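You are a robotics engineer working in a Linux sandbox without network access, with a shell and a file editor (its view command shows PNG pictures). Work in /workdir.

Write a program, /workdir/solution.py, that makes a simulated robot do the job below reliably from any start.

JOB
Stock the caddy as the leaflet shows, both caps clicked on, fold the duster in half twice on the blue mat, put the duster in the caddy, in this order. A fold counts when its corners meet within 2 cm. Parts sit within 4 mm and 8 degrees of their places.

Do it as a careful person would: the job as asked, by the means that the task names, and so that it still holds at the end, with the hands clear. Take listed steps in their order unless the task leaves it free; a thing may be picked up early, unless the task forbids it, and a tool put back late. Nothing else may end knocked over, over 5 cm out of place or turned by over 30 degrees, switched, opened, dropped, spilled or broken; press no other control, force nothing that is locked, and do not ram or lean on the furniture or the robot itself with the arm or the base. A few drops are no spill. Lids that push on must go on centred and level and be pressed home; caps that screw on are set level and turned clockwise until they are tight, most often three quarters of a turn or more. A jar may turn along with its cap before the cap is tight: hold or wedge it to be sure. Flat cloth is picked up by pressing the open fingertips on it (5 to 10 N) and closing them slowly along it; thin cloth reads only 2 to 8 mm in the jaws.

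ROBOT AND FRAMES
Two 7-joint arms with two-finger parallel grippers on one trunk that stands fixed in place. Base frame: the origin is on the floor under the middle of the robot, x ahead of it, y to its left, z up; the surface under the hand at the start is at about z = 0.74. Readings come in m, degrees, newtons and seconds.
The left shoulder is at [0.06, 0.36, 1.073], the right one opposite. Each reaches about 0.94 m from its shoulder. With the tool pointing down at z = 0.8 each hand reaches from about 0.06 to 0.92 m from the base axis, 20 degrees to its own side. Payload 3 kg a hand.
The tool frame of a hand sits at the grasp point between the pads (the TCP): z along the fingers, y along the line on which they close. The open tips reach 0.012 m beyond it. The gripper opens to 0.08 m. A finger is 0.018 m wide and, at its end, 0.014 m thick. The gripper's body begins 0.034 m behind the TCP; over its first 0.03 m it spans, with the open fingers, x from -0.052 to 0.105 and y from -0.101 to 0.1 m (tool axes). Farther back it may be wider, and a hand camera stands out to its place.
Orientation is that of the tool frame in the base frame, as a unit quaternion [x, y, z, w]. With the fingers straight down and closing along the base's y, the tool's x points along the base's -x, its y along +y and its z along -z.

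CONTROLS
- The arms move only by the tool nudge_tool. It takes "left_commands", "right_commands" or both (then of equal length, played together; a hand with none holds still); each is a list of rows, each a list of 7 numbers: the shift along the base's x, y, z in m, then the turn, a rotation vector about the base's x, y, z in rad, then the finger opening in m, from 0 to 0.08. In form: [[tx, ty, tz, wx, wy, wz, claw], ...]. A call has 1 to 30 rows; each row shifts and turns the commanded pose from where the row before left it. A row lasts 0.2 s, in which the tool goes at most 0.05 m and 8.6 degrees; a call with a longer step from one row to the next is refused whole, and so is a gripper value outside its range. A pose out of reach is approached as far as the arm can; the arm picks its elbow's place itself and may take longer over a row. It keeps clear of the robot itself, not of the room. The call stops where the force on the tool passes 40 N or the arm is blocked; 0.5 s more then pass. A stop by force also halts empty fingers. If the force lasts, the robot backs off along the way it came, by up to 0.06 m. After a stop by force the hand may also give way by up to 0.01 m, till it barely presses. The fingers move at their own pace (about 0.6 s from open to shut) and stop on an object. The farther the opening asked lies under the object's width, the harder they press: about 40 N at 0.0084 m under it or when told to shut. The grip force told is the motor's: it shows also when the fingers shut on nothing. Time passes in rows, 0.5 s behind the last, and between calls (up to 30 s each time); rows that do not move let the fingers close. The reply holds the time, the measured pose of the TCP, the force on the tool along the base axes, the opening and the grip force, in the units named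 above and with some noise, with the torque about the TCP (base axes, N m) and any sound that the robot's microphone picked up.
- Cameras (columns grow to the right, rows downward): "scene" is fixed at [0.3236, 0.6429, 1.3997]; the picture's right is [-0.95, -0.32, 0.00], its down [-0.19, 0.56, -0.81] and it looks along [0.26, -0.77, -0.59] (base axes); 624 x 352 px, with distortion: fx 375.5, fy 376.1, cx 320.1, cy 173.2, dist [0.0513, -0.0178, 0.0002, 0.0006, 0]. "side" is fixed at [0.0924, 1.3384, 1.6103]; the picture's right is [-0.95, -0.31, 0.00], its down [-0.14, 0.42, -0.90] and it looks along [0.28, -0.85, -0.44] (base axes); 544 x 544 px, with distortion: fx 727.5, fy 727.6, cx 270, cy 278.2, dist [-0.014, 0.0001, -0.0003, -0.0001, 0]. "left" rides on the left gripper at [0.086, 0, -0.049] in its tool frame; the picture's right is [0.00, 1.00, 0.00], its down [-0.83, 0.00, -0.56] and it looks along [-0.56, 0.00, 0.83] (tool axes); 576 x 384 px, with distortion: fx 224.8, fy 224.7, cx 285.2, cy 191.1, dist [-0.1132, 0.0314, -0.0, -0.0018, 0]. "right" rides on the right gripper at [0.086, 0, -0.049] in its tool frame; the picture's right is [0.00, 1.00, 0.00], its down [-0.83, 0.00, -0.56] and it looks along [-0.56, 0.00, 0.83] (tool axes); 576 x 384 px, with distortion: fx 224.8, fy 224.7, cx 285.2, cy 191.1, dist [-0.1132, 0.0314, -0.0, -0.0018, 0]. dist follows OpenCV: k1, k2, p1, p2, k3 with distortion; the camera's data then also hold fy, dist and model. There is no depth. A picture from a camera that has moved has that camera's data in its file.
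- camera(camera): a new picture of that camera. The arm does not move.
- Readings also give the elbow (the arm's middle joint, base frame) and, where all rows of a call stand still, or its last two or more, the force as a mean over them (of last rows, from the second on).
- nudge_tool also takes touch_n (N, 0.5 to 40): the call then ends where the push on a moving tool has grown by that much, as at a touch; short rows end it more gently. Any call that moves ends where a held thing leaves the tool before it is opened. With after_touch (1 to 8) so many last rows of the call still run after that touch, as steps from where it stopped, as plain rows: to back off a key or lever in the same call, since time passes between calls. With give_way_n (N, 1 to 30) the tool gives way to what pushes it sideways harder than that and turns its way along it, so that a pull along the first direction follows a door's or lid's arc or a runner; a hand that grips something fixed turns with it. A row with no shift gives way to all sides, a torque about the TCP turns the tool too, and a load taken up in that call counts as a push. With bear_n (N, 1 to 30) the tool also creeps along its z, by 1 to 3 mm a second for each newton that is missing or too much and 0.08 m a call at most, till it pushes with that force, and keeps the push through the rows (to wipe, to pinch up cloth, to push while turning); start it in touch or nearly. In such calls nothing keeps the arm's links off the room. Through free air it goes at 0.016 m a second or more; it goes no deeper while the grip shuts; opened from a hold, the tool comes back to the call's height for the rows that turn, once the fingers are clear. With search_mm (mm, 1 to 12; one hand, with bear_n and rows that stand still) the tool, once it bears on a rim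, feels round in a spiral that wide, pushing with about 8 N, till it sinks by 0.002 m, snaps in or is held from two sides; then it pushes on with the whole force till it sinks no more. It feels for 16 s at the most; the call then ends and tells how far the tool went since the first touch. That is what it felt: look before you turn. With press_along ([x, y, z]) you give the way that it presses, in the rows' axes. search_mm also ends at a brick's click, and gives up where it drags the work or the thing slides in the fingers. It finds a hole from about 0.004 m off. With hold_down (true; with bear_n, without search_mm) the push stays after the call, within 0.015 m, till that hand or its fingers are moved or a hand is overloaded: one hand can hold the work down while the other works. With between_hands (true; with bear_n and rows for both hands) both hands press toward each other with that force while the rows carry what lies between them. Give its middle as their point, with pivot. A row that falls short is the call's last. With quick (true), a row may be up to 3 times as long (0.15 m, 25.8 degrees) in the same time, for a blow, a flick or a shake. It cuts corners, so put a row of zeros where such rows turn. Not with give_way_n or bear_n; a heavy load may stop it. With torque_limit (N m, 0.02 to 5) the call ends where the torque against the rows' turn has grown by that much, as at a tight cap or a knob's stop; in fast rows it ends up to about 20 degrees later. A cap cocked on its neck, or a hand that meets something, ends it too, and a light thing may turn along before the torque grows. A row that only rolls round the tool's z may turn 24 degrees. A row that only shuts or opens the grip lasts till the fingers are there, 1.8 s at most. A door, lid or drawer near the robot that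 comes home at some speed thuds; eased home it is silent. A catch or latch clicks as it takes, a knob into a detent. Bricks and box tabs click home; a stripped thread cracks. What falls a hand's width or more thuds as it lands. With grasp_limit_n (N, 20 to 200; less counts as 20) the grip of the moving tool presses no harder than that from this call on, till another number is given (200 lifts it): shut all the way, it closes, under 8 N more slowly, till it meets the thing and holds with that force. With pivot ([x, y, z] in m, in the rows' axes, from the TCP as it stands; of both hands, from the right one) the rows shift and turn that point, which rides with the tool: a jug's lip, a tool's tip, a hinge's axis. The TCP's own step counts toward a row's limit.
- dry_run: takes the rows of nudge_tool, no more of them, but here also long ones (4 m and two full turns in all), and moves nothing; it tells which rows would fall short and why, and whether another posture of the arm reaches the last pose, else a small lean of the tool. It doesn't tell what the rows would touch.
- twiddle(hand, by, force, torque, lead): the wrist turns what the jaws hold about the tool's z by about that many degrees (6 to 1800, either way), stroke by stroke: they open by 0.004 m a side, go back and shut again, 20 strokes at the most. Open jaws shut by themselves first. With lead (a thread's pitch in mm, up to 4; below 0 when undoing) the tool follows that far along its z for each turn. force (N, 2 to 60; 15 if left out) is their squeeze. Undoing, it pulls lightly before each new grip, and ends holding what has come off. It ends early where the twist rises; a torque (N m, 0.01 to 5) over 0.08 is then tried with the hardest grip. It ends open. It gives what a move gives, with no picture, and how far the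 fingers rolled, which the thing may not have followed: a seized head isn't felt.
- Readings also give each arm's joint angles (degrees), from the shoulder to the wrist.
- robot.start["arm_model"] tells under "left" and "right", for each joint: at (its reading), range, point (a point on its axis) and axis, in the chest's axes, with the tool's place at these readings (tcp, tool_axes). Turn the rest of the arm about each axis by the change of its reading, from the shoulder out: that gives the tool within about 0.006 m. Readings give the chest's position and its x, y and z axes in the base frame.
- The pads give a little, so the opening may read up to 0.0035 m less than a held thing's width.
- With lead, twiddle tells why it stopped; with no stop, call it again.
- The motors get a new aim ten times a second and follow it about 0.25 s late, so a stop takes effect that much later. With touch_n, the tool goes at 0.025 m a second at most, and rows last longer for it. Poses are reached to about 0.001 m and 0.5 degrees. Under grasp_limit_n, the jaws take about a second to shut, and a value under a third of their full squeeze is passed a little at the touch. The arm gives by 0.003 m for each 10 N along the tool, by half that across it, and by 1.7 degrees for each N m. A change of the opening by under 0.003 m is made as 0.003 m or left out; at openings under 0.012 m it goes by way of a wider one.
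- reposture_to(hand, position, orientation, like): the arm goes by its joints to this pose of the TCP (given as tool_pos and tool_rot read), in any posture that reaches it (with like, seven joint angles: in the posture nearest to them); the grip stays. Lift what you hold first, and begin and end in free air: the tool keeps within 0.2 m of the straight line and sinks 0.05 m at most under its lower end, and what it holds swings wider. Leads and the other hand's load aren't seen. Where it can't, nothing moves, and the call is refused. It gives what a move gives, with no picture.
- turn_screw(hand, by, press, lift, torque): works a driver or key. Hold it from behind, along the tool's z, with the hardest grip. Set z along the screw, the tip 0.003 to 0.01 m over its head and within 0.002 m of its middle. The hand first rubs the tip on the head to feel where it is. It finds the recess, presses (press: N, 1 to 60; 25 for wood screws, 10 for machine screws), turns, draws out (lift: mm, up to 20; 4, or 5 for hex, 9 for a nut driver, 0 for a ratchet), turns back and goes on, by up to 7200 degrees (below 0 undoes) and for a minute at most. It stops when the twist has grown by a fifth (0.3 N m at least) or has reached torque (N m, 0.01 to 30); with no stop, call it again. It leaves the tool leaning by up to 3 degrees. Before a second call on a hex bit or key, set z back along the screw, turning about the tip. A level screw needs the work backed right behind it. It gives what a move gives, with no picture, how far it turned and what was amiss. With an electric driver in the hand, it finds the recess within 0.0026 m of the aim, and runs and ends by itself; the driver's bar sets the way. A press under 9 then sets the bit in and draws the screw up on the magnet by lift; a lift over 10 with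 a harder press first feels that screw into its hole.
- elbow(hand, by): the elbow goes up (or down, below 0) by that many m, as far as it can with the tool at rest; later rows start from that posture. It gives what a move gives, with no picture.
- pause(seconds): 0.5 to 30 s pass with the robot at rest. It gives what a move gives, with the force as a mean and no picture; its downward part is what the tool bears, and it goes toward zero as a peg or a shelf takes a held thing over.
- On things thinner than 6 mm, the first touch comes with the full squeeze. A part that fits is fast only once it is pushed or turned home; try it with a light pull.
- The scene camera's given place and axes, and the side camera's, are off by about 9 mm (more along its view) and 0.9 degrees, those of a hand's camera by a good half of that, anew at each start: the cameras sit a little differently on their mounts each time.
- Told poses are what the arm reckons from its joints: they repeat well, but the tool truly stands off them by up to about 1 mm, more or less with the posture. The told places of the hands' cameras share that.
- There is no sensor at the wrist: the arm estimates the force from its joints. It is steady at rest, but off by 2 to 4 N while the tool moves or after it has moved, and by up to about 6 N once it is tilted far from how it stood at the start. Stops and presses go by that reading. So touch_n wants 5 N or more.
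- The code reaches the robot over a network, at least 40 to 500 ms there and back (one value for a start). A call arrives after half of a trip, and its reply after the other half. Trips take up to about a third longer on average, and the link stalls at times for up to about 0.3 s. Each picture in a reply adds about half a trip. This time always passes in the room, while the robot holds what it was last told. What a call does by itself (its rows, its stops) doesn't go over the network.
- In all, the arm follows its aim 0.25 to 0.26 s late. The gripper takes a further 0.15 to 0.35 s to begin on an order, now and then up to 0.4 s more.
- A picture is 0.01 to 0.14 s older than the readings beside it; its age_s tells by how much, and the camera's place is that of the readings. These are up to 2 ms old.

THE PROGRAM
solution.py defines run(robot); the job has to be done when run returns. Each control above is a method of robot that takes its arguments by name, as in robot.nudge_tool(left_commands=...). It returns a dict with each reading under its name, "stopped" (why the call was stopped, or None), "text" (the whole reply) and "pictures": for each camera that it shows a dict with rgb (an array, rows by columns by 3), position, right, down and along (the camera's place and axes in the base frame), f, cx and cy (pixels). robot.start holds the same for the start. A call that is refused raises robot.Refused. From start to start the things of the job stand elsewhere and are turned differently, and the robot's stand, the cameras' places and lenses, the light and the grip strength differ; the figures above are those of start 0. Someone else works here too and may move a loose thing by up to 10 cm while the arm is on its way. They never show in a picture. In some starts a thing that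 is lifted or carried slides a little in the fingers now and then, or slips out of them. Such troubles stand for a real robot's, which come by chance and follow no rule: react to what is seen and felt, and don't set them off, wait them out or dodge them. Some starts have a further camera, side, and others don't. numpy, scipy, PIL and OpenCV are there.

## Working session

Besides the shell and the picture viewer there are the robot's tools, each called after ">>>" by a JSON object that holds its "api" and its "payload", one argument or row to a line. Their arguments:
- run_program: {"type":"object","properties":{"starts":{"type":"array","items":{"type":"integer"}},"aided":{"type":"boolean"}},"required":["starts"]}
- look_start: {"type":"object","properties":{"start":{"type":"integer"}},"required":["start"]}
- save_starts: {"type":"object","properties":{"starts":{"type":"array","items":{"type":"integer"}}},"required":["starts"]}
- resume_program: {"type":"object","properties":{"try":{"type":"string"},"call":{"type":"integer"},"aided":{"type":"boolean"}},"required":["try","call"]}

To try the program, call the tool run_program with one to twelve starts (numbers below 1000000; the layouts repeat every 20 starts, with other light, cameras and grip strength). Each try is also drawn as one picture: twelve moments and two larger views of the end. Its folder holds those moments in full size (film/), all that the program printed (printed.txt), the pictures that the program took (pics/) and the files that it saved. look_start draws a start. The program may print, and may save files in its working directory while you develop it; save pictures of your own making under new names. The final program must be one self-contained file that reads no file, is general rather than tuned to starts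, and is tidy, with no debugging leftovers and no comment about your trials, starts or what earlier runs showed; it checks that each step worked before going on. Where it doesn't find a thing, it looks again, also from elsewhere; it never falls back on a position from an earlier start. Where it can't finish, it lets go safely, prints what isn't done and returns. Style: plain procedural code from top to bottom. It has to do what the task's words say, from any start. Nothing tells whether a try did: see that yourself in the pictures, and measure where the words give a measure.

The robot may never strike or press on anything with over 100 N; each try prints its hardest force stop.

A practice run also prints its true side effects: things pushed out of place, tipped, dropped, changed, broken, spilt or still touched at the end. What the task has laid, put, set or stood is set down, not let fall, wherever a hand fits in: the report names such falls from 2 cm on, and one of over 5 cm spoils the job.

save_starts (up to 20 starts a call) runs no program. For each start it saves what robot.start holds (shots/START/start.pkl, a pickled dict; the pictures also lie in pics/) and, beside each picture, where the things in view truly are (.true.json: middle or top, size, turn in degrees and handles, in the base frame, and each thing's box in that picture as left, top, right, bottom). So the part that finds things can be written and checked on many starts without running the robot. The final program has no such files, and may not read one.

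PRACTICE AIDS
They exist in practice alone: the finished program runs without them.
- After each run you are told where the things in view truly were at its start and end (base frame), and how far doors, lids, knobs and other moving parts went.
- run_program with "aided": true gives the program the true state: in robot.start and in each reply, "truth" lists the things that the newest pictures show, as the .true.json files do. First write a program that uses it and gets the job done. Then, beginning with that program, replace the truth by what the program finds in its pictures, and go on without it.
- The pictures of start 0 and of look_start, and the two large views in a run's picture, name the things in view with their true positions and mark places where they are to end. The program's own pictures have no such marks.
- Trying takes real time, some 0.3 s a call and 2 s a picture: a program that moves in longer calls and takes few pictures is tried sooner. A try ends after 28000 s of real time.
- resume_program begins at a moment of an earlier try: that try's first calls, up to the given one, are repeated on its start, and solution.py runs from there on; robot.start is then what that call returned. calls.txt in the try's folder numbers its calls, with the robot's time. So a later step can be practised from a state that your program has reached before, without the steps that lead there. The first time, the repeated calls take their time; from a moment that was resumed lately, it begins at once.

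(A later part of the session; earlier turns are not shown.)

```bash
cd /workdir && cat src/d_stock.py
```

```text
# ---------------------------------------------------------------- keeping the hand clear

# The hand as boxes in the tool frame: from x, to x, half the width in y, from and to how far behind the TCP.
HAND_BOXES = [(-0.024, 0.024, 0.103, 0.034, 0.11), (-0.033, 0.033, 0.103, 0.06, 0.15),
              (-0.053, 0.0, 0.022, 0.044, 0.1), (0.0, 0.107, 0.02, 0.038, 0.1)]
HAND_CORNERS = np.vstack([grid(box[:2], (-box[2], box[2]), (-box[3], -box[4])) for box in HAND_BOXES])
SHELF_CORNER = np.array([0.2, -0.03])            # of the shelves beside the table, from the mat's near right corner


def arm_points(hand, place, along):
    """Where the wrist and the elbow come to be, and the side to which the forearm bulges."""
    knuckle = place - 0.207 * along - SHOULDERS[hand]
    outward = unit(knuckle - (knuckle @ along) * along)
    wrist = knuckle - 0.088 * outward
    span, way = np.linalg.norm(wrist), unit(wrist)
    ahead = (span ** 2 + 0.327 ** 2 - 0.393 ** 2) / (2 * span)
    elbow = ahead * way + np.sqrt(max(0.327 ** 2 - ahead ** 2, 0)) * unit(UP - way[2] * way)
    return wrist + SHOULDERS[hand], elbow + SHOULDERS[hand], np.cross(along, outward) * np.sign(SHOULDERS[hand][1])


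def spare_reach(hand, place, angles):
    """How far the arm is from being stretched or folded up in this pose; negative where it cannot take it."""
    yaw, lean = np.append(angles, 0)[:2]
    if abs(yaw - middle_yaw(hand, place)) > 150 - abs(lean):
        return -1.0
    wrist = arm_points(hand, place, facing(*np.ravel(angles)).apply(UP))[0]
    span = np.linalg.norm(wrist - SHOULDERS[hand])
    return min(0.705 - span, span - 0.24)


def wrist_balls(hand, place, along):
    """Balls (x, y, z, radius) that fill the wrist and the forearm."""
    wrist, elbow, bulge = arm_points(hand, place, along)
    back = unit(elbow - wrist)
    return np.array([(*(place - behind * along), 0.048) for behind in (0.13, 0.16, 0.19, 0.22, 0.25)]
                    + [(*wrist, 0.06), (*(wrist + 0.06 * bulge), 0.05), (*(wrist + 0.06 * bulge + 0.1 * back), 0.04),
                       (*(wrist + 0.2 * back), 0.065)])


def arm_balls(hand, place, angles):
    """The whole hand and forearm as balls, for the other hand to keep clear of."""
    turn = facing(*np.ravel(angles))
    skin = np.vstack([grid(np.linspace(low, high, 3), np.linspace(-half, half, int(half / 0.015) + 1), (-near, -far))
                      for low, high, half, near, far in HAND_BOXES])
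    return np.vstack([np.c_[place + turn.apply(skin), np.zeros(len(skin))],
                      wrist_balls(hand, place, turn.apply(UP)) + (0, 0, 0, 0.022)])


def clearance(hand, place, angles, opening, points):
    """How near the hand and the forearm come to points or balls."""
    turn = facing(*np.ravel(angles))
    local = turn.inv().apply(points[:, :3] - place)
    fingers = [(-0.01, 0.01, opening / 2 + 0.015, -TIP, 0.01), (-0.012, 0.012, opening / 2 + 0.028, 0.01, 0.04)]
    gaps = [np.linalg.norm(points[:, :3] - ball[:3], axis=1) - ball[3] for ball in wrist_balls(hand, place, turn.apply(UP))]
    for low, high, half, near, far in HAND_BOXES + fingers:
        outside = np.abs(local - ((low + high) / 2, 0, -(near + far) / 2)) - ((high - low) / 2, half, (far - near) / 2)
        gaps.append(np.linalg.norm(np.maximum(outside, 0), axis=1) + np.minimum(outside.max(axis=1), 0))
    return np.min(gaps - points[:, 3:].sum(axis=1), initial=1.0)


def room_around(job, hand, place, angles, opening, points):
    """How near the arm comes to the points, the table and the shelves."""
    turn = facing(*np.ravel(angles))
    wrist, elbow, _ = arm_points(hand, place, turn.apply(UP))
    corners = place + turn.apply(HAND_CORNERS)
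    beyond = on_mat(job, np.vstack([corners, place - 0.26 * turn.apply(UP), wrist])) - SHELF_CORNER
    shelves = np.linalg.norm(np.maximum(beyond, 0), axis=1) + np.minimum(beyond.max(axis=1), 0)
    shelves[-2:] -= 0.052
    post = np.linalg.norm(on_mat(job, elbow) - SHELF_CORNER + 0.02) - 0.17
    return min(clearance(hand, place, angles, opening, points), shelves.min(), post, corners[:, 2].min() - TABLE)


def obstacles(job, but=()):
    """Points on the leaflet, the post of the shelves, the caddy and the parts."""
    board = board_points(np.linspace(-LEAFLET_HALF, LEAFLET_HALF, 22), np.linspace(0, 1, 16))
    prop = np.array([(0.193 - 0.1 * k, y, 0.185 * k) for y in (-0.19, 0.19) for k in np.linspace(0, 1, 8)])
    post = grid(*SHELF_CORNER, np.arange(0, 0.7, 0.015))
    rim = np.linspace(-0.09, 0.09, 13)
    caddy = np.vstack([grid(np.linspace(-0.032, 0.032, 5), rim, BLOCK_TOP), grid(TRAY_MIDDLE - 0.09, rim, 0.02),
                       grid(TRAY_MIDDLE + rim, (-0.09, 0.09), 0.02)])
    points = [placed(np.vstack([board, prop]), job["leaflet"]), placed(post, job["mat"]), placed(caddy, job["caddy"])]
    return np.vstack(points + [hull_of(name, *pose) for name, pose in job["parts"].items() if name not in but])


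def travel(job, hand, goal, angles, claw=None):
    """Goes up, across and down to the goal, on a way that keeps clear of everything; returns why it stopped."""
    angles = np.append(angles, [0, 0])[:3]
    start, start_angles, points = tool_pos(job, hand), tool_angles(job, hand), obstacles(job)
    inward = unit(mat_point(job, 0.1, 0.35) - (start + goal)[:2] / 2)
    ways = []
    for extra, aside in ((0, 0), (0.05, 0), (0, 0.07), (0.1, 0), (0.05, 0.07), (0.05, 0.14), (0.16, 0), (0.22, 0.07)):
        height = min(max(start[2], goal[2], TABLE + 0.13) + extra, max(start[2], goal[2], TABLE + 0.36)) - TABLE
        way = [(at(start, height), start_angles), (at(goal, height), angles), (goal, angles)]
        if aside:
            way[1:1] = [(at(start[:2] + aside * inward, height), start_angles), (at(goal[:2] + aside * inward, height), angles)]
        gaps = [room_around(job, hand, first + k * (last - first), first_angles + k * (last_angles - first_angles), OPEN, points)
                for (first, first_angles), (last, last_angles) in zip(way, way[1:-1]) for k in np.linspace(0, 1, 13)]
        ways.append((min(gaps), way))
        if min(gaps) >= min(0.012, gaps[0] - 0.002, gaps[-1] - 0.002):
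            break
    return follow(job, {hand: max(ways, key=lambda way: way[0])[1]}, claw=claw, rest=1) or tuck_elbow(job, hand)


def look_from(job, xy, height, yaw, lean=0.0):
    """A picture of the right hand's camera from about this pose, drawn toward the open mat where need be."""
    points, inward = obstacles(job), unit(mat_point(job, 0.15, 0.35) - xy[:2])
    for k in range(16):
        place = at(xy[:2] + 0.015 * k * inward, height)
        if room_around(job, "right", place, (yaw, lean), OPEN, points) > 0.015 and spare_reach("right", place, (yaw, lean)) > 0:
            break
    travel(job, "right", place, (yaw, lean))
    return look(job, "right")


def best_angles(job, place, opening, but, leans, lift):
    """The yaw and lean with which the right hand has most room at a place and above it."""
    points = obstacles(job, but)
    points = points[np.linalg.norm(points[:, :2] - place[:2], axis=1) < 0.35]
    yaw_now, outward = tool_angles(job, "right")[0], middle_yaw("right", place) - 45

    def merit(angles):
        reach = min(spare_reach("right", place + rise * UP, angles) for rise in (0, lift))
        if reach < 0:
            return reach - 1
        room = min(room_around(job, "right", place + rise * UP, angles, opening, points) for rise in (0, lift / 2, lift))
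        from_duster = clearance("right", place, angles, opening, job["heap"])
        bumps = sum(np.linalg.norm(place[:2] - spot[:2]) < 0.03 and np.abs(angles - tried).max() < 25 for spot, tried in job["bumps"])
        return (min(room, 0.016) + 0.3 * min(from_duster, 0.012) + 0.2 * min(reach, 0.015) - 1e-4 * abs(angles[1])
                - 1e-5 * abs(angles[0] - yaw_now) - 4e-5 * max(abs(angles[0] - outward) - 80, 0) - 0.02 * bumps)

    return max(grid(outward + np.arange(-105, 186, 7.5), leans), key=merit)


# ---------------------------------------------------------------- stocking the caddy

def find_heap(job, views):
    """Points inside the crumpled duster."""
    points = placed(grid(np.arange(0, 0.5, 0.012), np.arange(0, MAT_SIZE[1], 0.012), (0.005, 0.02, 0.035, 0.05)), job["mat"])
    pixels = [project(view, points)[:, None] for view in views]
    seen = np.array([sample(view["masks"]["seen"], own)[:, 0] for view, own in zip(views, pixels)])
    yellow = np.array([sample(view["masks"]["yellow"], own)[:, 0] for view, own in zip(views, pixels)])
    return points[(yellow * seen).sum(axis=0) > np.maximum(0.8 * seen.sum(axis=0), 1.5)]


def survey(job):
    """Finds the mat, the leaflet, the caddy and the parts, and how the right hand's camera sits on its mount."""
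    views = [make_view(job, hand, job["now"]["pictures"][hand]) for hand in HANDS]
    follow(job, {hand: [(at(tool_pos(job, hand), 0.38), None)] for hand in HANDS})
    for ahead in (0.42, 0.58, 0.32):
        follow(job, {"left": [(at((ahead, 0.32), 0.38), -70)], "right": [(at((ahead, -0.2), 0.4), (0, -15))]}, rest=1)
        views += [look(job, hand) for hand in HANDS]
        job["mat"], mat_rating = find_mat(views)
        job["caddy"], caddy_rating = find_caddy(views, (*mat_point(job, 0.25, 0.25), 0), (0.24, 0.24, 180))
        if min(mat_rating, caddy_rating) > 0.4:
            break
    else:
        raise RuntimeError("the mat or the caddy was not found")
    job["leaflet"], _ = find_leaflet(job, views)
    views += [look_from(job, mat_point(job, ahead, left), 0.26, yaw) for ahead, left, yaw in ((0.16, 0.42, 0), (0.3, 0.28, 0))]
    for _ in range(3):
        close = [look_from(job, job["caddy"][:2] + ahead * heading(yaw), height, yaw)
                 for yaw, height, ahead in ((0, 0.24, 0.0), (-75, 0.13, 0.02), (0, 0.13, 0.0), (0, 0.13, 0.07), (80, 0.13, 0.02))]
        values, share = calibrate(job, close, find_caddy(close, job["caddy"], (0.12, 0.12, 36))[0])
        print("calib", values.round(3), round(share, 2))  # dev
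        if share > 0.75:
            break
        job["caddy"], _ = find_caddy(close[-1:], job["caddy"], (0.12, 0.12, 36))
    else:
        raise RuntimeError("the holes of the caddy were not found")
    job["caddy"], job["mount"]["right"] = values[:3], values[3:]
    views = [mounted(view, values[3:]) for view in views[1:-2:2] + views[-2:] + close]
    job["mat"], _ = find_mat(views, job["mat"])
    job["leaflet"], _ = find_leaflet(job, views)
    job["heap"] = find_heap(job, views)
    job["duster"] = job["heap"].mean(axis=0)[:2] if len(job["heap"]) else mat_point(job, 0.2, 0.5)
    for name in PARTS:
        pose, rating = find_standing(job, views, name, mat_point(job, 0.3, 0.33), 0.33)
        print(name, pose[0].round(4), round(rating, 2))  # dev
        if rating > 0.2:
            job["parts"][name] = pose


def update_things(job, view, held=None):
    """Follows the caddy and the loose parts that the view shows, in case someone has moved them."""
    pose, share = fit_caddy(job, view, job["caddy"])
    outline = caddy_outline(view, job["caddy"])
    near = np.linalg.norm(view["place"][:2] - job["caddy"][:2]) < 0.22
    if near and share < 0.5 and unhidden(job, outline).mean() > 0.5:
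        pose, share = fit_caddy(job, view, match_holes(view, find_caddy([view], job["caddy"], (0.12, 0.12, 48))[0]))
        print("caddy sought", pose, share)  # dev
    if near and share > 0.6 and unhidden(job, outline).mean() > 0.4:
        job["caddy"] = pose
        job["parts"].update({name: (seat_of(job, name), UP) for name in job["stocked"]})
    for name, (foot, axis) in list(job["parts"].items()):
        rating, count = rate_part([past_others(job, view, name)], name, foot, axis)
        if name not in job["stocked"] + [held] and count[0] > 0.9 and rating[0] < 0.2:
            pose, rating = find_standing(job, [view], name, foot, 0.12)
            print("  moved?", name, pose[0].round(4), round(rating, 2))  # dev
            if rating > 0.55:
                job["parts"][name] = pose


def search_part(job, name):
    """Looks for a part from one place after another."""
    views = []
    job["parts"].pop(name, None)
    for ahead, left, yaw in ((0.14, 0.36, 0), (0.28, 0.2, 0), (0.24, 0.42, -60), (0.2, 0.36, 80), (0.08, 0.2, 20)):
        views.append(look_from(job, mat_point(job, ahead, left), 0.24, yaw))
        pose, rating = find_standing(job, views, name, mat_point(job, 0.3, 0.33), 0.38)
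        print("  search", name, pose[0].round(4), round(rating, 2))  # dev
        if len(views) > 1 and rating > 0.4:
            job["parts"][name] = pose
            return
    raise RuntimeError(f"the {name} was not found")


def seat_of(job, name):
    """Where the foot of a part belongs."""
    part = PARTS[name]
    if "on" in part:
        return seat_of(job, part["on"]) + part["seat"] / 1000 * UP
    return placed([(0, HOLES[part["hole"]][0], FLOOR)], job["caddy"])[0]


def pick_part(job, name):
    """Grips a standing part; returns its foot and axis in the tool frame, or None."""
    part = PARTS[name]
    width, grip = part["radius"] / 500, part["grip"] / 1000
    opening = width + 0.018
    hover = max(0.125, part["height"] / 1000 + 0.035)
    for _ in range(4):
        if name not in job["parts"]:
            search_part(job, name)
        before = {other: pose[0] for other, pose in job["parts"].items()}
        angles = best_angles(job, at(before[name], grip), opening, [name], (0, 10, 20, 30, -15, -30), 0.12)
        side = heading(angles[0] + 90)
        side = 0.05 * side * np.sign(side @ (mat_point(job, 0.15, 0.35) - before[name][:2])) * (angles[1] < -10)
        travel(job, "right", at(before[name][:2] + side, hover), angles, opening)
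        view = look(job, "right")
        update_things(job, view)
        pose, rating = find_standing(job, [view], name, job["parts"][name][0], 0.02)
        print("hover", name, angles.round(), pose[0].round(4), round(rating, 2))  # dev
        if rating < (0.22 if np.linalg.norm(pose[0] - before[name]) < 0.003 else 0.4):
            del job["parts"][name]
            continue
        job["parts"][name] = pose
        if all(np.linalg.norm(job["parts"][other][0] - foot) < 0.006 for other, foot in before.items()):
            break
    else:
        return None

    grip = max(grip, 0.014 + 0.006 * abs(np.sin(np.radians(angles[1]))))
    if follow(job, {"right": [(at(pose[0], hover), angles), (at(pose[0], grip), angles)]}, step=0.02, rest=1):
        job["bumps"].append((pose[0], angles))
        return None
    set_claw(job, ["right"], 0, grasp_limit_n=24 if "on" in part else 30)
    print("  grip", tool_pos(job, "right"), jaw_width(job, "right"))  # dev
    if abs(jaw_width(job, "right") - width + 0.001) > 0.004:
        set_claw(job, ["right"], opening)
        return None
    del job["parts"][name]
    into_tool = tool_rot(job, "right").inv()
    return into_tool.apply(pose[0] - tool_pos(job, "right")) * (1, 0, 1), unit(into_tool.apply(UP) * (1, 0, 1))


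def held_pose(job, held):
    return tool_pos(job, "right") + tool_rot(job, "right").apply(held[0]), tool_rot(job, "right").apply(held[1])


def still_held(job, name):
    return jaw_width(job, "right") > 0.008


def track_held(job, view, name, held):
    """How the part lies in the fingers now: it may have slid or swung between the pads."""
    def slid(values):
        values = np.asarray(values, float)
        swing = Rotation.from_rotvec(values[..., 3:] * (0, 1, 0), degrees=True)
        return swing.apply(held[0]) + values[..., :3], swing.apply(held[1])

    def pose_of(values):
        return held_pose(job, slid(values))

    (foot, axis), share = fit_part(job, [view], name, pose_of, [np.zeros(4)], (0.0005, 0.0003, 0.0015, 0.3))
    first = share  # dev
    if share < 0.8:
        rough, _ = best_pose(lambda values: rate_part([view], name, *pose_of(values))[0],
                             (0, 0, 0.004, 0), (0.009, 0, 0.021, 40), (0.003, 1, 0.003, 5))
        starts = [rough + (x, 0, -0.6 * x, swing) for x in (-0.004, 0, 0.004) for swing in (-6, 0, 6)]
        starts += [(0, 0, down, swing) for down in (0, 0.003, 0.006) for swing in (-6, 0, 6)]
        moved, moved_share = fit_part(job, [view], name, pose_of, starts, (0.002, 0.0003, 0.003, 6))
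        if moved_share > share + 0.12:
            (foot, axis), share = moved, moved_share
    into_tool = tool_rot(job, "right").inv()
    new = into_tool.apply(foot - tool_pos(job, "right")), into_tool.apply(axis)
    print("  held", round(first, 2), round(share, 2), ((new[0] - held[0]) * 1000).round(1), (57.3 * (new[1] - held[1])).round(1))  # dev
    return new, share


def bring_over(job, held, goal, yaw):
    """The hand's place and angles that set the held part upright with its foot at the goal."""
    angles = (yaw, np.degrees(np.arctan2(-held[1][0], -held[1][2])))
    return goal - facing(*angles).apply(held[0]), angles


def push_home(job, name, held, seat):
    """Lowers the part into its hole or clicks the cap on; returns whether it is home."""
    def left_to_go():
        return held_pose(job, held)[0][2] - seat[2]

    is_cap = "on" in PARTS[name]
    job["heard"] = ""
    shift(job, "right", -(left_to_go() + 0.004) * UP, step=0.0025, touch_n=6)
    print("  touch", round(left_to_go(), 4), job["heard"], ((held_pose(job, held)[0] - seat) * 1000).round(1))  # dev
    if left_to_go() > 0.006:
        play(job, {"right": [[0] * 7] * 4}, bear_n=6, search_mm=4, press_along=[0, 0, -1])
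        shift(job, "right", -(left_to_go() + 0.004) * UP, step=0.0025, touch_n=6)
        print("  searched", round(left_to_go(), 4), job["heard"], ((held_pose(job, held)[0] - seat) * 1000).round(1))  # dev
    if is_cap and "snap" not in job["heard"] and left_to_go() < 0.006:
        shift(job, "right", -(left_to_go() + 0.011) * UP, step=0.0015, touch_n=28)
        print("  pressed", round(left_to_go(), 4), job["heard"])  # dev
    return "snap" in job["heard"] if is_cap else left_to_go() < 0.006


def is_seated(job, view, name):
    """Whether the view shows the part in its place; its exact foot is noted."""
    seat = seat_of(job, name)
    (foot, _), share = fit_part(job, [view], name, lambda xy: (np.append(xy, seat[2]), UP), [seat[:2]], (0.003, 0.003), BLOCK_TOP + 0.003)
    print("  seated", name, ((foot - seat) * 1000).round(1), round(share, 2))  # dev
    return share > 0.5 and np.linalg.norm(foot - seat) < 0.008


def place_part(job, name, held):
    """Carries the held part to its place and lets go of it there."""
    part = PARTS[name]
    base = part.get("on")
    opening = part["radius"] / 500 + (0.03 if base else 0.012)
    mouth = (PARTS[base]["height"] - part["seat"]) / 1000 if base else BLOCK_TOP - FLOOR
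    shift(job, "right", (TABLE + 0.118 - held_pose(job, held)[0][2]) * UP, step=0.025)
    for _ in range(4):
        if not still_held(job, name):
            break
        place, (_, lean) = bring_over(job, held, seat_of(job, name), 0)
        yaw = best_angles(job, at(seat_of(job, name), place[2] - TABLE), opening, [base], [lean], 0.06)[0]
        if travel(job, "right", *bring_over(job, held, seat_of(job, name) + (mouth + 0.015) * UP, yaw)) and still_held(job, name):
            job["bumps"].append((seat_of(job, name), (yaw, lean)))
            continue
        if not still_held(job, name):
            break
        view, planned = look(job, "right"), seat_of(job, name)
        held, _ = track_held(job, view, name, held)
        job["parts"][name] = held_pose(job, held)
        update_things(job, view, name)
        del job["parts"][name]
        seat = seat_of(job, name)
        print("  over", yaw.round(), job["caddy"].round(4))  # dev
        if np.linalg.norm(seat - planned) > 0.008:
            continue
        move(job, "right", *bring_over(job, held, seat + (mouth + 0.003) * UP, yaw), step=0.006, rest=1)
        if push_home(job, name, held, seat):
            break
        shift(job, "right", (mouth + 0.02) * UP, step=0.01)
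    else:
        raise RuntimeError(f"the {name} does not go into its place")
    set_claw(job, ["right"], opening)
    move(job, "right", at(tool_pos(job, "right"), max(0.135, tool_pos(job, "right")[2] - TABLE)), step=0.02, rest=1)


def stock_part(job, name):
    for _ in range(6):
        held = pick_part(job, name)
        if held is None:
            continue
        place_part(job, name, held)
        view = look(job, "right")
        update_things(job, view)
        if is_seated(job, view, name):
            job["stocked"].append(name)
            job["parts"][name] = (seat_of(job, name), UP)
            return
    raise RuntimeError(f"the {name} is not in its place")
```

```bash
cd /workdir && cat src/e_cloth.py
```

```text
# ---------------------------------------------------------------- spreading the duster

DUSTER_SIDE = 0.272
PINCH = 0.03                     # the opening with which the fingertips are set on the cloth
WIDE_PINCH = 0.044
ANY_TURN = (0, 25, -25, 45, -45, 70, -70, 90, -90, 135, -135, 180)


def work_line(job):
    """How far from the mat's right edge the middle of the free part of the mat lies."""
    caddy = placed(grid((BLOCK_HALF[0], TRAY_MIDDLE - BLOCK_HALF[1]), (-BLOCK_HALF[1], BLOCK_HALF[1]), 0), job["caddy"])
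    return max((on_mat(job, caddy)[:, 1].max() + MAT_SIZE[1]) / 2, MAT_SIZE[1] - 0.18)


def work_front(job):
    """How far from the mat's near edge the spread duster is to begin."""
    return np.clip(on_mat(job, job["leaflet"])[0] - 0.35, 0.035, max(0.05, 0.31 - job["mat"][0]))


def park(job, hand):
    """Takes a hand out of the other's way."""
    if hand == "left":
        place = at((0.45, max(mat_point(job, 0, MAT_SIZE[1])[1] + 0.22, 0.38)), 0.3)
    else:
        place = at((0.45, job["mat"][1] + 0.14), 0.3)
    if np.linalg.norm(tool_pos(job, hand) - place) > 0.05:
        travel(job, hand, place, -70 if hand == "left" else 45)


def area_of(outline):
    return cv2.contourArea(outline.astype(np.float32), True)


def duster_outline(job, view, height):
    """The duster's outline, anticlockwise in steps of 2 mm, or None."""
    ahead, left = np.arange(-0.1, 0.62, 0.001), np.arange(-0.02, 0.9, 0.001)
    pixels = project(view, placed(grid(ahead, left, height), job["mat"])).reshape(len(ahead), len(left), 2)
    yellow = sample(view["masks"]["yellow"], pixels) > 0.5
    yellow = cv2.morphologyEx(yellow.astype(np.uint8), cv2.MORPH_OPEN, np.ones((3, 3)))
    yellow = cv2.morphologyEx(yellow, cv2.MORPH_CLOSE, np.ones((5, 5)))
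    contour = max(cv2.findContours(yellow, cv2.RETR_EXTERNAL, cv2.CHAIN_APPROX_NONE)[0], key=cv2.contourArea, default=None)
    if contour is None or cv2.contourArea(contour) < 3000:
        return None
    line = placed(np.c_[ahead[contour[:, 0, 1]], left[contour[:, 0, 0]], np.zeros(len(contour))], job["mat"])[:, :2]
    line = ndimage.gaussian_filter1d(line[::int(np.sign(area_of(line)))], 1.5, axis=0, mode="wrap")
    along = np.cumsum(np.linalg.norm(line - np.roll(line, 1, axis=0), axis=1))
    steps = np.arange(0, along[-1], 0.002)
    return np.c_[np.interp(steps, along, line[:, 0], period=along[-1]), np.interp(steps, along, line[:, 1], period=along[-1])]


def look_down(job, xy, height):
    """A view with the right hand's camera straight above this place."""
    yaw = min(165, middle_yaw("right", xy) + 110)
    return look_from(job, xy - facing(yaw, -24).apply(CAMERA_PLACE)[:2], height, yaw, -24)


def see_duster(job, level=0.002):
    """The duster's outline, which lies so high, as seen from above it."""
    park(job, "left")
    for _ in range(5):
        job["claw"]["right"] = OPEN
        view = look_down(job, job["duster"], 0.33)
        outline = duster_outline(job, view, level)
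        if outline is None:
            job["duster"] = mat_point(job, 0.2, 0.6 if on_mat(job, job["duster"])[1] < 0.4 else 0.25)
            continue
        aim, job["duster"] = job["duster"], (outline.min(axis=0) + outline.max(axis=0)) / 2
        if np.linalg.norm(job["duster"] - aim) < 0.06:
            job["view"] = view; report(job, outline)  # dev
            return outline
    raise RuntimeError("the duster was not found")


def tips_of(outline):
    """The outline's outward corners, each with how much it looks like a corner of the cloth itself."""
    def turning(reach):
        before, after = outline - np.roll(outline, reach, axis=0), np.roll(outline, -reach, axis=0) - outline
        return wrap(bearing(after.T) - bearing(before.T)), after - before

    (near, _), (middle, inward), (far, _) = turning(5), turning(11), turning(20)
    sharp = near + middle
    tips = []
    for index in np.flatnonzero((sharp == ndimage.maximum_filter1d(sharp, 15, mode="wrap")) & (middle > 25)):
        square = np.exp(-((middle[index] - 88) / 22) ** 2 - ((far[index] - middle[index] - 3) / 25) ** 2
                        - (max(middle[index] - near[index] - 8, 0) / 20) ** 2)
        tips.append({"index": index, "place": outline[index], "inward": unit(inward[index]), "turn": middle[index],
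                     "corner": max(square, 0.45 * np.clip((middle[index] - 40) / 60, 0, 1))})
    return tips


def edge_between(outline, first, second):
    """The outline from one tip to the next, and how straight it runs."""
    edge = np.roll(outline, -first["index"], axis=0)[:(second["index"] - first["index"]) % len(outline) + 1]
    bulge = (edge - edge[0]) @ heading(bearing(edge[-1] - edge[0]) - 90)
    return edge, np.exp(-(bulge.max() / 0.012) ** 2 - (bulge.min() / 0.025) ** 2)


def pair_merit(outline, first, second):
    """How much it promises to lift the duster by two tips, the second of which follows the first."""
    length = np.linalg.norm(second["place"] - first["place"])
    corners = first["corner"] + second["corner"] + 2 * first["corner"] * second["corner"]
    return ((0.1 < length < DUSTER_SIDE + 0.012) * (0.15 + corners) * (0.25 + edge_between(outline, first, second)[1])
            * (0.1 + length) * 0.6 ** (first["tried"] + second["tried"]))


def within_reach(hand, place, angles):
    """The angles, tilted toward or away from the shoulder as far as it takes to reach the place."""
    across = np.append(heading(bearing(place - SHOULDERS[hand]) - 90), 0)
    options = []
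    for tilt in (0, 8, -8, 16, -16, 24, -24, 32, 40):
        yaw, pitch, roll = (Rotation.from_rotvec(tilt * across, degrees=True) * facing(*angles) * DOWN.inv()).as_euler("ZYX", degrees=True)
        options.append(np.array([angles[0] + wrap(yaw - angles[0]), -pitch, roll]))
    return max(options, key=lambda option: min(spare_reach(hand, place, option), 0.012))


def plan_hands(job, spots, yaws, opening, turns=(0, 180)):
    """The cost and the angles with which the hands best work at their spots, near their yaws; None if they cannot."""
    points, options = obstacles(job), {}
    for hand, spot in spots.items():
        place, options[hand] = at(spot, TIP), []
        for turn, lean in grid(turns, (0, 10, 20, -10, -20, -30)):
            off_middle = wrap(yaws[hand] + turn - middle_yaw(hand, place))
            angles = np.array([middle_yaw(hand, place) + off_middle, lean, 0])
            if (min(spare_reach(hand, place + rise * UP, angles) for rise in (0, 0.08)) > 0.005
                    and room_around(job, hand, place, angles, opening, points) > 0.008):
                askew = abs(turn if len(spots) == 2 else wrap(turn, 180))
                options[hand].append((askew / 90 + abs(lean) / 60 + abs(off_middle) / 2000, angles))
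        options[hand].sort(key=lambda option: option[0])
    if len(spots) == 1:
        return next(((cost, {hand: angles}) for cost, angles in options[hand]), None)
    plans = []
    for left_cost, left in options["left"][:20]:
        balls = arm_balls("left", at(spots["left"], TIP), left)
        for right_cost, right in options["right"][:20]:
            gap = clearance("right", at(spots["right"], TIP), right, opening, balls)
            if gap > 0.01:
                plans.append((left_cost + right_cost + 25 * max(0.03 - gap, 0), {"left": left, "right": right}))
    return min(plans, key=lambda plan: plan[0], default=None)


def plan_one_hand(job, spot, yaw, opening, turns=(0, 180)):
    """The hand that best works alone at the spot and its angles, or None."""
    plans = [(plan[0] + 0.2 * (hand == "left"), hand, plan[1][hand]) for hand in HANDS
             if (plan := plan_hands(job, {hand: spot}, {hand: yaw}, opening, turns))]
    return min(plans, key=lambda plan: plan[0])[1:] if plans else None


def hover_over(job, spots, angles, opening):
    """Brings the hands just above their spots, and the other one out of the way; returns whether they got there."""
    for hand in HANDS:
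        if hand not in spots:
            park(job, hand)
    for hand in sorted(spots, reverse=True):
        first = beside(spots["left"], spots["right"]) if hand == "left" and len(spots) == 2 else spots[hand]
        if travel(job, hand, at(first, 0.1), angles[hand], opening):
            return False
    follow(job, {hand: [(at(spot, height), angles[hand]) for height in (0.1, 0.04)] for hand, spot in spots.items()}, step=0.025)
    return all(np.linalg.norm(tool_pos(job, hand)[:2] - spot) < 0.006 for hand, spot in spots.items())


def beside(left, right):
    """Where the left hand waits while the right one comes or goes."""
    away = left + 0.12 * unit(unit(left - right) + (0, 1)) - SHOULDERS["left"][:2]
    return SHOULDERS["left"][:2] + unit(away) * np.clip(np.linalg.norm(away), 0.36, 0.76)


def press_on(job, hands, force):
    """Sets the fingertips on the cloth with this force or a little more."""
    lift_to(job, hands, TIP + 0.001, step=0.005, touch_n=6)
    for _ in range(10):
        hands = [hand for hand in hands if tool_force(job, hand)[2] < force]
        rows = {}
        for hand in hands:
            push = tool_force(job, hand)[2]
            gap = np.clip(tool_pos(job, hand)[2] - TABLE - TIP - 0.002, 0, 0.003) * (push < 2.5)
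            rows[hand] = [[0, 0, -down, 0, 0, 0, job["claw"][hand]] for down in (gap + 0.0003 * (force + 3 - push), 0)]
        if not rows or play(job, rows):
            break


def lift_to(job, hands, height, **options):
    follow(job, {hand: [(at(tool_pos(job, hand), height), None)] for hand in hands}, **options)


def pinch(job, spots, angles, opening):
    """Pinches up the top layer at the spots; returns whether every hand has got hold of it."""
    if not hover_over(job, spots, angles, opening):
        return False
    for deeper in (0, 0.006, 0.012):
        empty = [hand for hand in spots if not holds_cloth(job, hand)]
        if not empty:
            break
        if deeper:
            follow(job, {hand: [(at(spots[hand] + deeper * unit(job["duster"] - spots[hand]), 0.04), None)] for hand in empty},
                   claw=opening + deeper, rest=2)
        press_on(job, empty, 6)
        closing = [[0] * 6 + [width] for width in np.linspace(opening + deeper, 0, 8)[1:]]
        shut_and_lift(job, {hand: closing for hand in empty})
    return all(holds_cloth(job, hand) for hand in spots)


def scoop(job, edges, inward, angles, depth, thick):
    """One finger of each hand holds the cloth down while the other pushes all layers of its edge up against it."""
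    def pose(hand, opening):
        roll = np.degrees(thick / max(opening + 0.014, 0.032))
        return at(edges[hand] + (depth + wider - opening / 2) * inward, -opening / 2 * np.radians(roll)), rolled(angles[hand], inward, roll)

    def row(hand, before, after):
        (start, start_angles), (end, end_angles) = pose(hand, before), pose(hand, after)
        return [*(end - start), *(facing(*end_angles) * facing(*start_angles).inv()).as_rotvec(), after]

    for wider in (0, 0.003, 0.006):
        openings = np.linspace(depth + 0.012 + 2 * wider, 0.004, 11)[[0, 0, *range(11)]]
        poses = {hand: pose(hand, openings[0]) for hand in edges if not holds_cloth(job, hand)}
        if not poses:
            break
        if wider:
            follow(job, {hand: [(at(place, 0.04), turn)] for hand, (place, turn) in poses.items()}, claw=openings[0], rest=3)
        elif not hover_over(job, {hand: poses[hand][0][:2] for hand in edges}, {hand: poses[hand][1] for hand in edges}, openings[0]):
            break
        press_on(job, poses, 6)
        shut_and_lift(job, {hand: [row(hand, *pair) for pair in zip(openings, openings[1:])] + [[0] * 7] for hand in poses})
    return all(holds_cloth(job, hand) for hand in edges)


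def shut_and_lift(job, rows):
    if play(job, rows, grasp_limit_n=200):
        set_claw(job, rows, 0)
    f = [round(tool_force(job, hand)[2]) for hand in rows]  # dev
    lift_to(job, rows, 0.034, step=0.01, rest=2)
    print("  took", job["now"]["clock"], len(next(iter(rows.values()))), {hand[0]: jaw_width(job, hand) for hand in rows}, f)  # dev


def holds_cloth(job, hand):
    return job["claw"][hand] == 0 and jaw_width(job, hand) > 0.0008


def let_go(job, hands, opening=PINCH):
    set_claw(job, hands, opening)
    lift_to(job, hands, max(0.08, *(tool_pos(job, hand)[2] - TABLE for hand in hands)), step=0.02)


def withdraw(job, hands):
    if len(hands) == 2:
        move(job, "left", at(beside(*(tool_pos(job, hand)[:2] for hand in HANDS)), max(0.12, tool_pos(job, "left")[2] - TABLE)))
    park(job, "left")


def lay_out(job, hands):
    """Lifts the held duster till it hangs free, and draws it toward the robot while it sinks onto the mat."""
    angles = {hand: tool_angles(job, hand) for hand in hands}
    middle, line = np.mean([tool_pos(job, hand)[:2] for hand in hands], axis=0), work_line(job)
    offsets = {hand: tool_pos(job, hand)[:2] - middle for hand in hands}
    both = len(hands) == 2
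    turn = wrap(job["mat"][2] + 90 - bearing(offsets["left"])) if both else 0
    length = 0.27 if both else 0.34
    front = work_front(job)
    upright = not both or np.linalg.norm(offsets["left"]) > 0.07
    far = min(on_mat(job, job["leaflet"])[0] - 0.03, front + 0.11 + length)

    def poses(centre, height, share=1):
        legs = {}
        for hand in hands:
            place = at(centre + placed([(*offsets[hand], 0)], (0, 0, share * turn))[0, :2], height)
            yaw = np.clip(angles[hand][0] + share * turn, *middle_yaw(hand, place) + np.array([-115, 115]))
            legs[hand] = place, within_reach(hand, place, np.array([yaw, *angles[hand][1:] * (1 - share * upright)]))
        return legs

    def go(way, **options):
        return follow(job, {hand: [legs[hand] for legs in way] for hand in hands}, **options)

    start = mat_point(job, front + 0.2, line)
    go([poses(middle, 0.2, 0)] + [poses(middle + k * (start - middle), length + 0.06, k) for k in (0, 0.25, 0.5, 0.75, 1)], step=0.03)
    if both:
        offsets = {hand: 0.123 * unit(offset) for hand, offset in offsets.items()}
        go([poses(start, length + 0.06)], step=0.003, touch_n=6)
        half = np.linalg.norm(tool_pos(job, "left") - tool_pos(job, "right")) / 2 - 0.003
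        offsets = {hand: half * unit(offset) for hand, offset in offsets.items()}
        print("  stretched", round(2 * half, 3), [jaw_width(job, hand) for hand in hands])  # dev
    go([poses(mat_point(job, far, line), length + 0.04)], step=0.03, rest=4)
    go([poses(mat_point(job, ahead, line), height) for ahead, height in
        ((far - 0.01, length), (front + length - 0.05, length - 0.05), (front + 0.025, 0.028))], step=0.025)
    job["duster"] = mat_point(job, front + length / 2, line)


def spot_inside(outline, place, depth=0.023):
    """The point nearest to the place that lies so deep inside the outline, or as deep as it can."""
    spots = place + grid(*[np.arange(-0.06, 0.061, 0.002)] * 2)
    depths = np.array([cv2.pointPolygonTest(outline.astype(np.float32), tuple(spot), True) for spot in spots])
    return spots[np.argmin(np.linalg.norm(spots - place, axis=1) + 4 * np.maximum(depth - depths, 0))]


def grips_for(outline, first, second):
    """The ways to take two tips, the better first: their spots, and for a scoop the way into the cloth."""
    edge, straight = edge_between(outline, first, second)
    grips = [([first["spot"], second["spot"]], None)]
    if straight > 0.3 and not first["tried"] + second["tried"] and area_of(outline) > 0.3 * DUSTER_SIDE ** 2:
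        along = (edge - edge[0]) @ unit(edge[-1] - edge[0])
        grips.insert(0, (edge[(along > 0.014) & (along < along[-1] - 0.014)][[0, -1]], heading(bearing(edge[-1] - edge[0]) + 90)))
    return grips


def choose_grip(job, outline):
    """Where the hands are to take hold of the duster next, their angles, and the way of the scoop or None for a pinch."""
    tips = tips_of(outline)
    for tip in tips:
        tip["spot"] = spot_inside(outline, tip["place"])
        tip["tried"] = sum(np.linalg.norm(tip["spot"] - spot) < 0.045 for spot in job["tried"])
    pairs = sorted(((pair_merit(outline, first, second), i, k) for i, first in enumerate(tips) for k, second in enumerate(tips)), reverse=True)
    best, grip = 0.04, None
    for merit, i, k in pairs[:8]:
        for rank, (ends, inward) in enumerate(grips_for(outline, tips[i], tips[k]) if merit > best else []):
            for left, right in (ends, ends[::-1]):
                way, spots = bearing(left - right), {"left": left, "right": right}
                if merit / (1 + rank) > best and abs(wrap(way - 90)) < 110:
                    plan = plan_hands(job, spots, {"left": way + 180, "right": way}, WIDE_PINCH, ANY_TURN if inward is None else (0, 180))
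                    worth = merit / (1 + rank + 0.2 * plan[0] + 0.002 * abs(wrap(way - 90))) if plan else 0
                    if worth > best:
                        best, grip = worth, (spots, plan[1], inward)
    print(" pairs", [round(float(m), 2) for m, i, k in pairs[:3]], round(best, 2), grip and grip[2] is not None)  # dev
    if grip:
        return grip
    middle = outline.mean(axis=0)
    for tip in sorted(tips, key=lambda tip: -0.6 ** tip["tried"] * (tip["corner"] + 8 * np.linalg.norm(tip["place"] - middle))):
        plan = plan_one_hand(job, tip["spot"], bearing(tip["inward"]), PINCH, ANY_TURN)
        if plan:
            return {plan[0]: tip["spot"]}, {plan[0]: plan[1]}, None
    raise RuntimeError("the duster is out of reach")


def lift_and_lay(job, outline):
    """Takes the duster by two tips or by one and lays it out anew, unless a scoop has caught more than one layer."""
    spots, angles, inward = choose_grip(job, outline)
    draw(job, outline, spots, angles, inward)  # dev
    if inward is None:
        pinch(job, spots, angles, PINCH)
    else:
        scoop(job, spots, inward, angles, 0.024, 0.0014)
    doubled = inward is not None and max(jaw_width(job, hand) for hand in spots) > 0.0028
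    failed = [spot for hand, spot in spots.items() if doubled or not holds_cloth(job, hand)]
    if failed:
        job["tried"] += failed
    else:
        lay_out(job, list(spots))
        job["tried"] = [tool_pos(job, hand)[:2] for hand in spots if inward is None]
    let_go(job, spots)
    withdraw(job, spots)


def corners_of(outline, yaw=0):
    """Where the four sides of the outline meet, looking toward yaw: near right, far right, far left, near left."""
    box = cv2.boxPoints(cv2.minAreaRect(outline.astype(np.float32))).astype(float)
    box = box[::int(np.sign(area_of(box)))]
    box = np.roll(box, -np.argmax([unit(side) @ heading(yaw) for side in np.roll(box, -1, axis=0) - box]), axis=0)
    lines = []
    for start, end in zip(box, np.roll(box, -1, axis=0)):
        way = bearing(end - start)
        share = (outline - start) @ heading(way) / np.linalg.norm(end - start)
        inward = (outline - start) @ heading(way + 90)
        side = outline[(np.abs(share - 0.5) < 0.36) & (inward < inward.max() / 2)]
        side = side if len(side) > 5 else np.array([start, end])
        dx, dy, x, y = cv2.fitLine(1000 * side.astype(np.float32), cv2.DIST_HUBER, 0, 0.01, 0.01).ravel()
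        lines.append((-dy, dx, (dx * y - dy * x) / 1000))
    lines = np.array(lines, float)
    return np.array([np.linalg.lstsq(lines[[i - 1, i], :2], lines[[i - 1, i], 2], rcond=None)[0] for i in range(4)])


def sides_of(corners):
    """The lengths of the right, far, left and near side."""
    return np.linalg.norm(np.roll(corners, -1, axis=0) - corners, axis=1)


def missing_at(outline, corners):
    """How far each corner lies outside the outline."""
    return np.array([-cv2.pointPolygonTest(outline.astype(np.float32), tuple(corner), True) for corner in corners])


def rolled(angles, way, roll):
    """The angles rolled so that the finger that lies toward way is the higher one."""
    return np.array([*angles[:2], roll * np.sign(heading(angles[0] + 90) @ way)])


def sweep(job, ends, ways, angles):
    """One finger holds the cloth while the other strokes it out to its edge, which turns back what lies folded over."""
    starts = {hand: ends[hand] - OPEN * ways[hand] for hand in ends}
    follow(job, {hand: [(at(starts[hand], 0.06), rolled(angles[hand], ways[hand], 1.5))] for hand in ends}, claw=0.012, rest=2)
    lift_to(job, ends, 0.03)
    press_on(job, ends, 3)
    play(job, {hand: [[*0.0034 * ways[hand], 0, 0, 0, 0, opening] for opening in np.linspace(0.0188, OPEN, 10)]
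               + [[0] * 6 + [OPEN]] for hand in ends}, bear_n=4)
    lift_to(job, ends, 0.07, step=0.02)


def smooth(job, end, way):
    """Strokes the cloth out to this point of its edge with one hand."""
    spot = end - 0.06 * way
    plan = plan_one_hand(job, spot, bearing(way) + 90, OPEN)
    if plan:
        hand, angles = plan
        park(job, HANDS[hand == "left"])
        if not travel(job, hand, at(spot, 0.08), angles, 0.012):
            sweep(job, {hand: end}, {hand: way}, {hand: angles})


def smooth_corner(job, corners, i, missing):
    way = unit(unit(corners[i] - corners[i - 1]) + unit(corners[i] - corners[i - 3]))
    smooth(job, corners[i] - max(0, 2 * missing - 0.055) * way, way)


def lies_square(job, outline):
    """Whether the duster lies nearly open and square to the mat."""
    corners = corners_of(outline)
    askew = wrap(bearing((np.roll(corners, -1, axis=0) - corners).T) - job["mat"][2], 90)
    print("  spread?", askew.round(), (1000 * missing_at(outline, corners)).round(), round(area_of(outline) / DUSTER_SIDE ** 2, 2))  # dev
    return (sides_of(corners).min() > 0.21 and np.abs(askew).max() < 15 and np.ptp(askew) < 10
            and area_of(outline) > 0.9 * area_of(corners) and missing_at(outline, corners).max() < 0.055)


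def spread_duster(job):
    """Lifts, lays out and smooths the duster until it lies flat; returns its outline."""
    strokes = 0
    for attempt in range(ROUNDS):
        outline = see_duster(job)
        if over_caddy(job, outline).any():
            shake_out(job, outline)
            continue
        if lies_square(job, outline):
            corners, leeway = corners_of(outline), 0.0003 * attempt
            missing = missing_at(outline, corners)
            whole = sides_of(corners).min() > DUSTER_SIDE - 0.012 - leeway and area_of(outline) > (DUSTER_SIDE - 0.007 - leeway) ** 2
            if whole and missing.max() < 0.006 + 0.001 * strokes + leeway:
                return outline
            ears = np.flatnonzero(missing > (0.006 if whole else (1, 0.012, 0.012, 1)))
            if len(ears) and strokes < 1 + whole:
                strokes += 1
                for i in ears:
                    smooth_corner(job, corners, i, missing[i])
                continue
        strokes = 0
        lift_and_lay(job, outline)
    raise RuntimeError("the duster does not lie flat")
```

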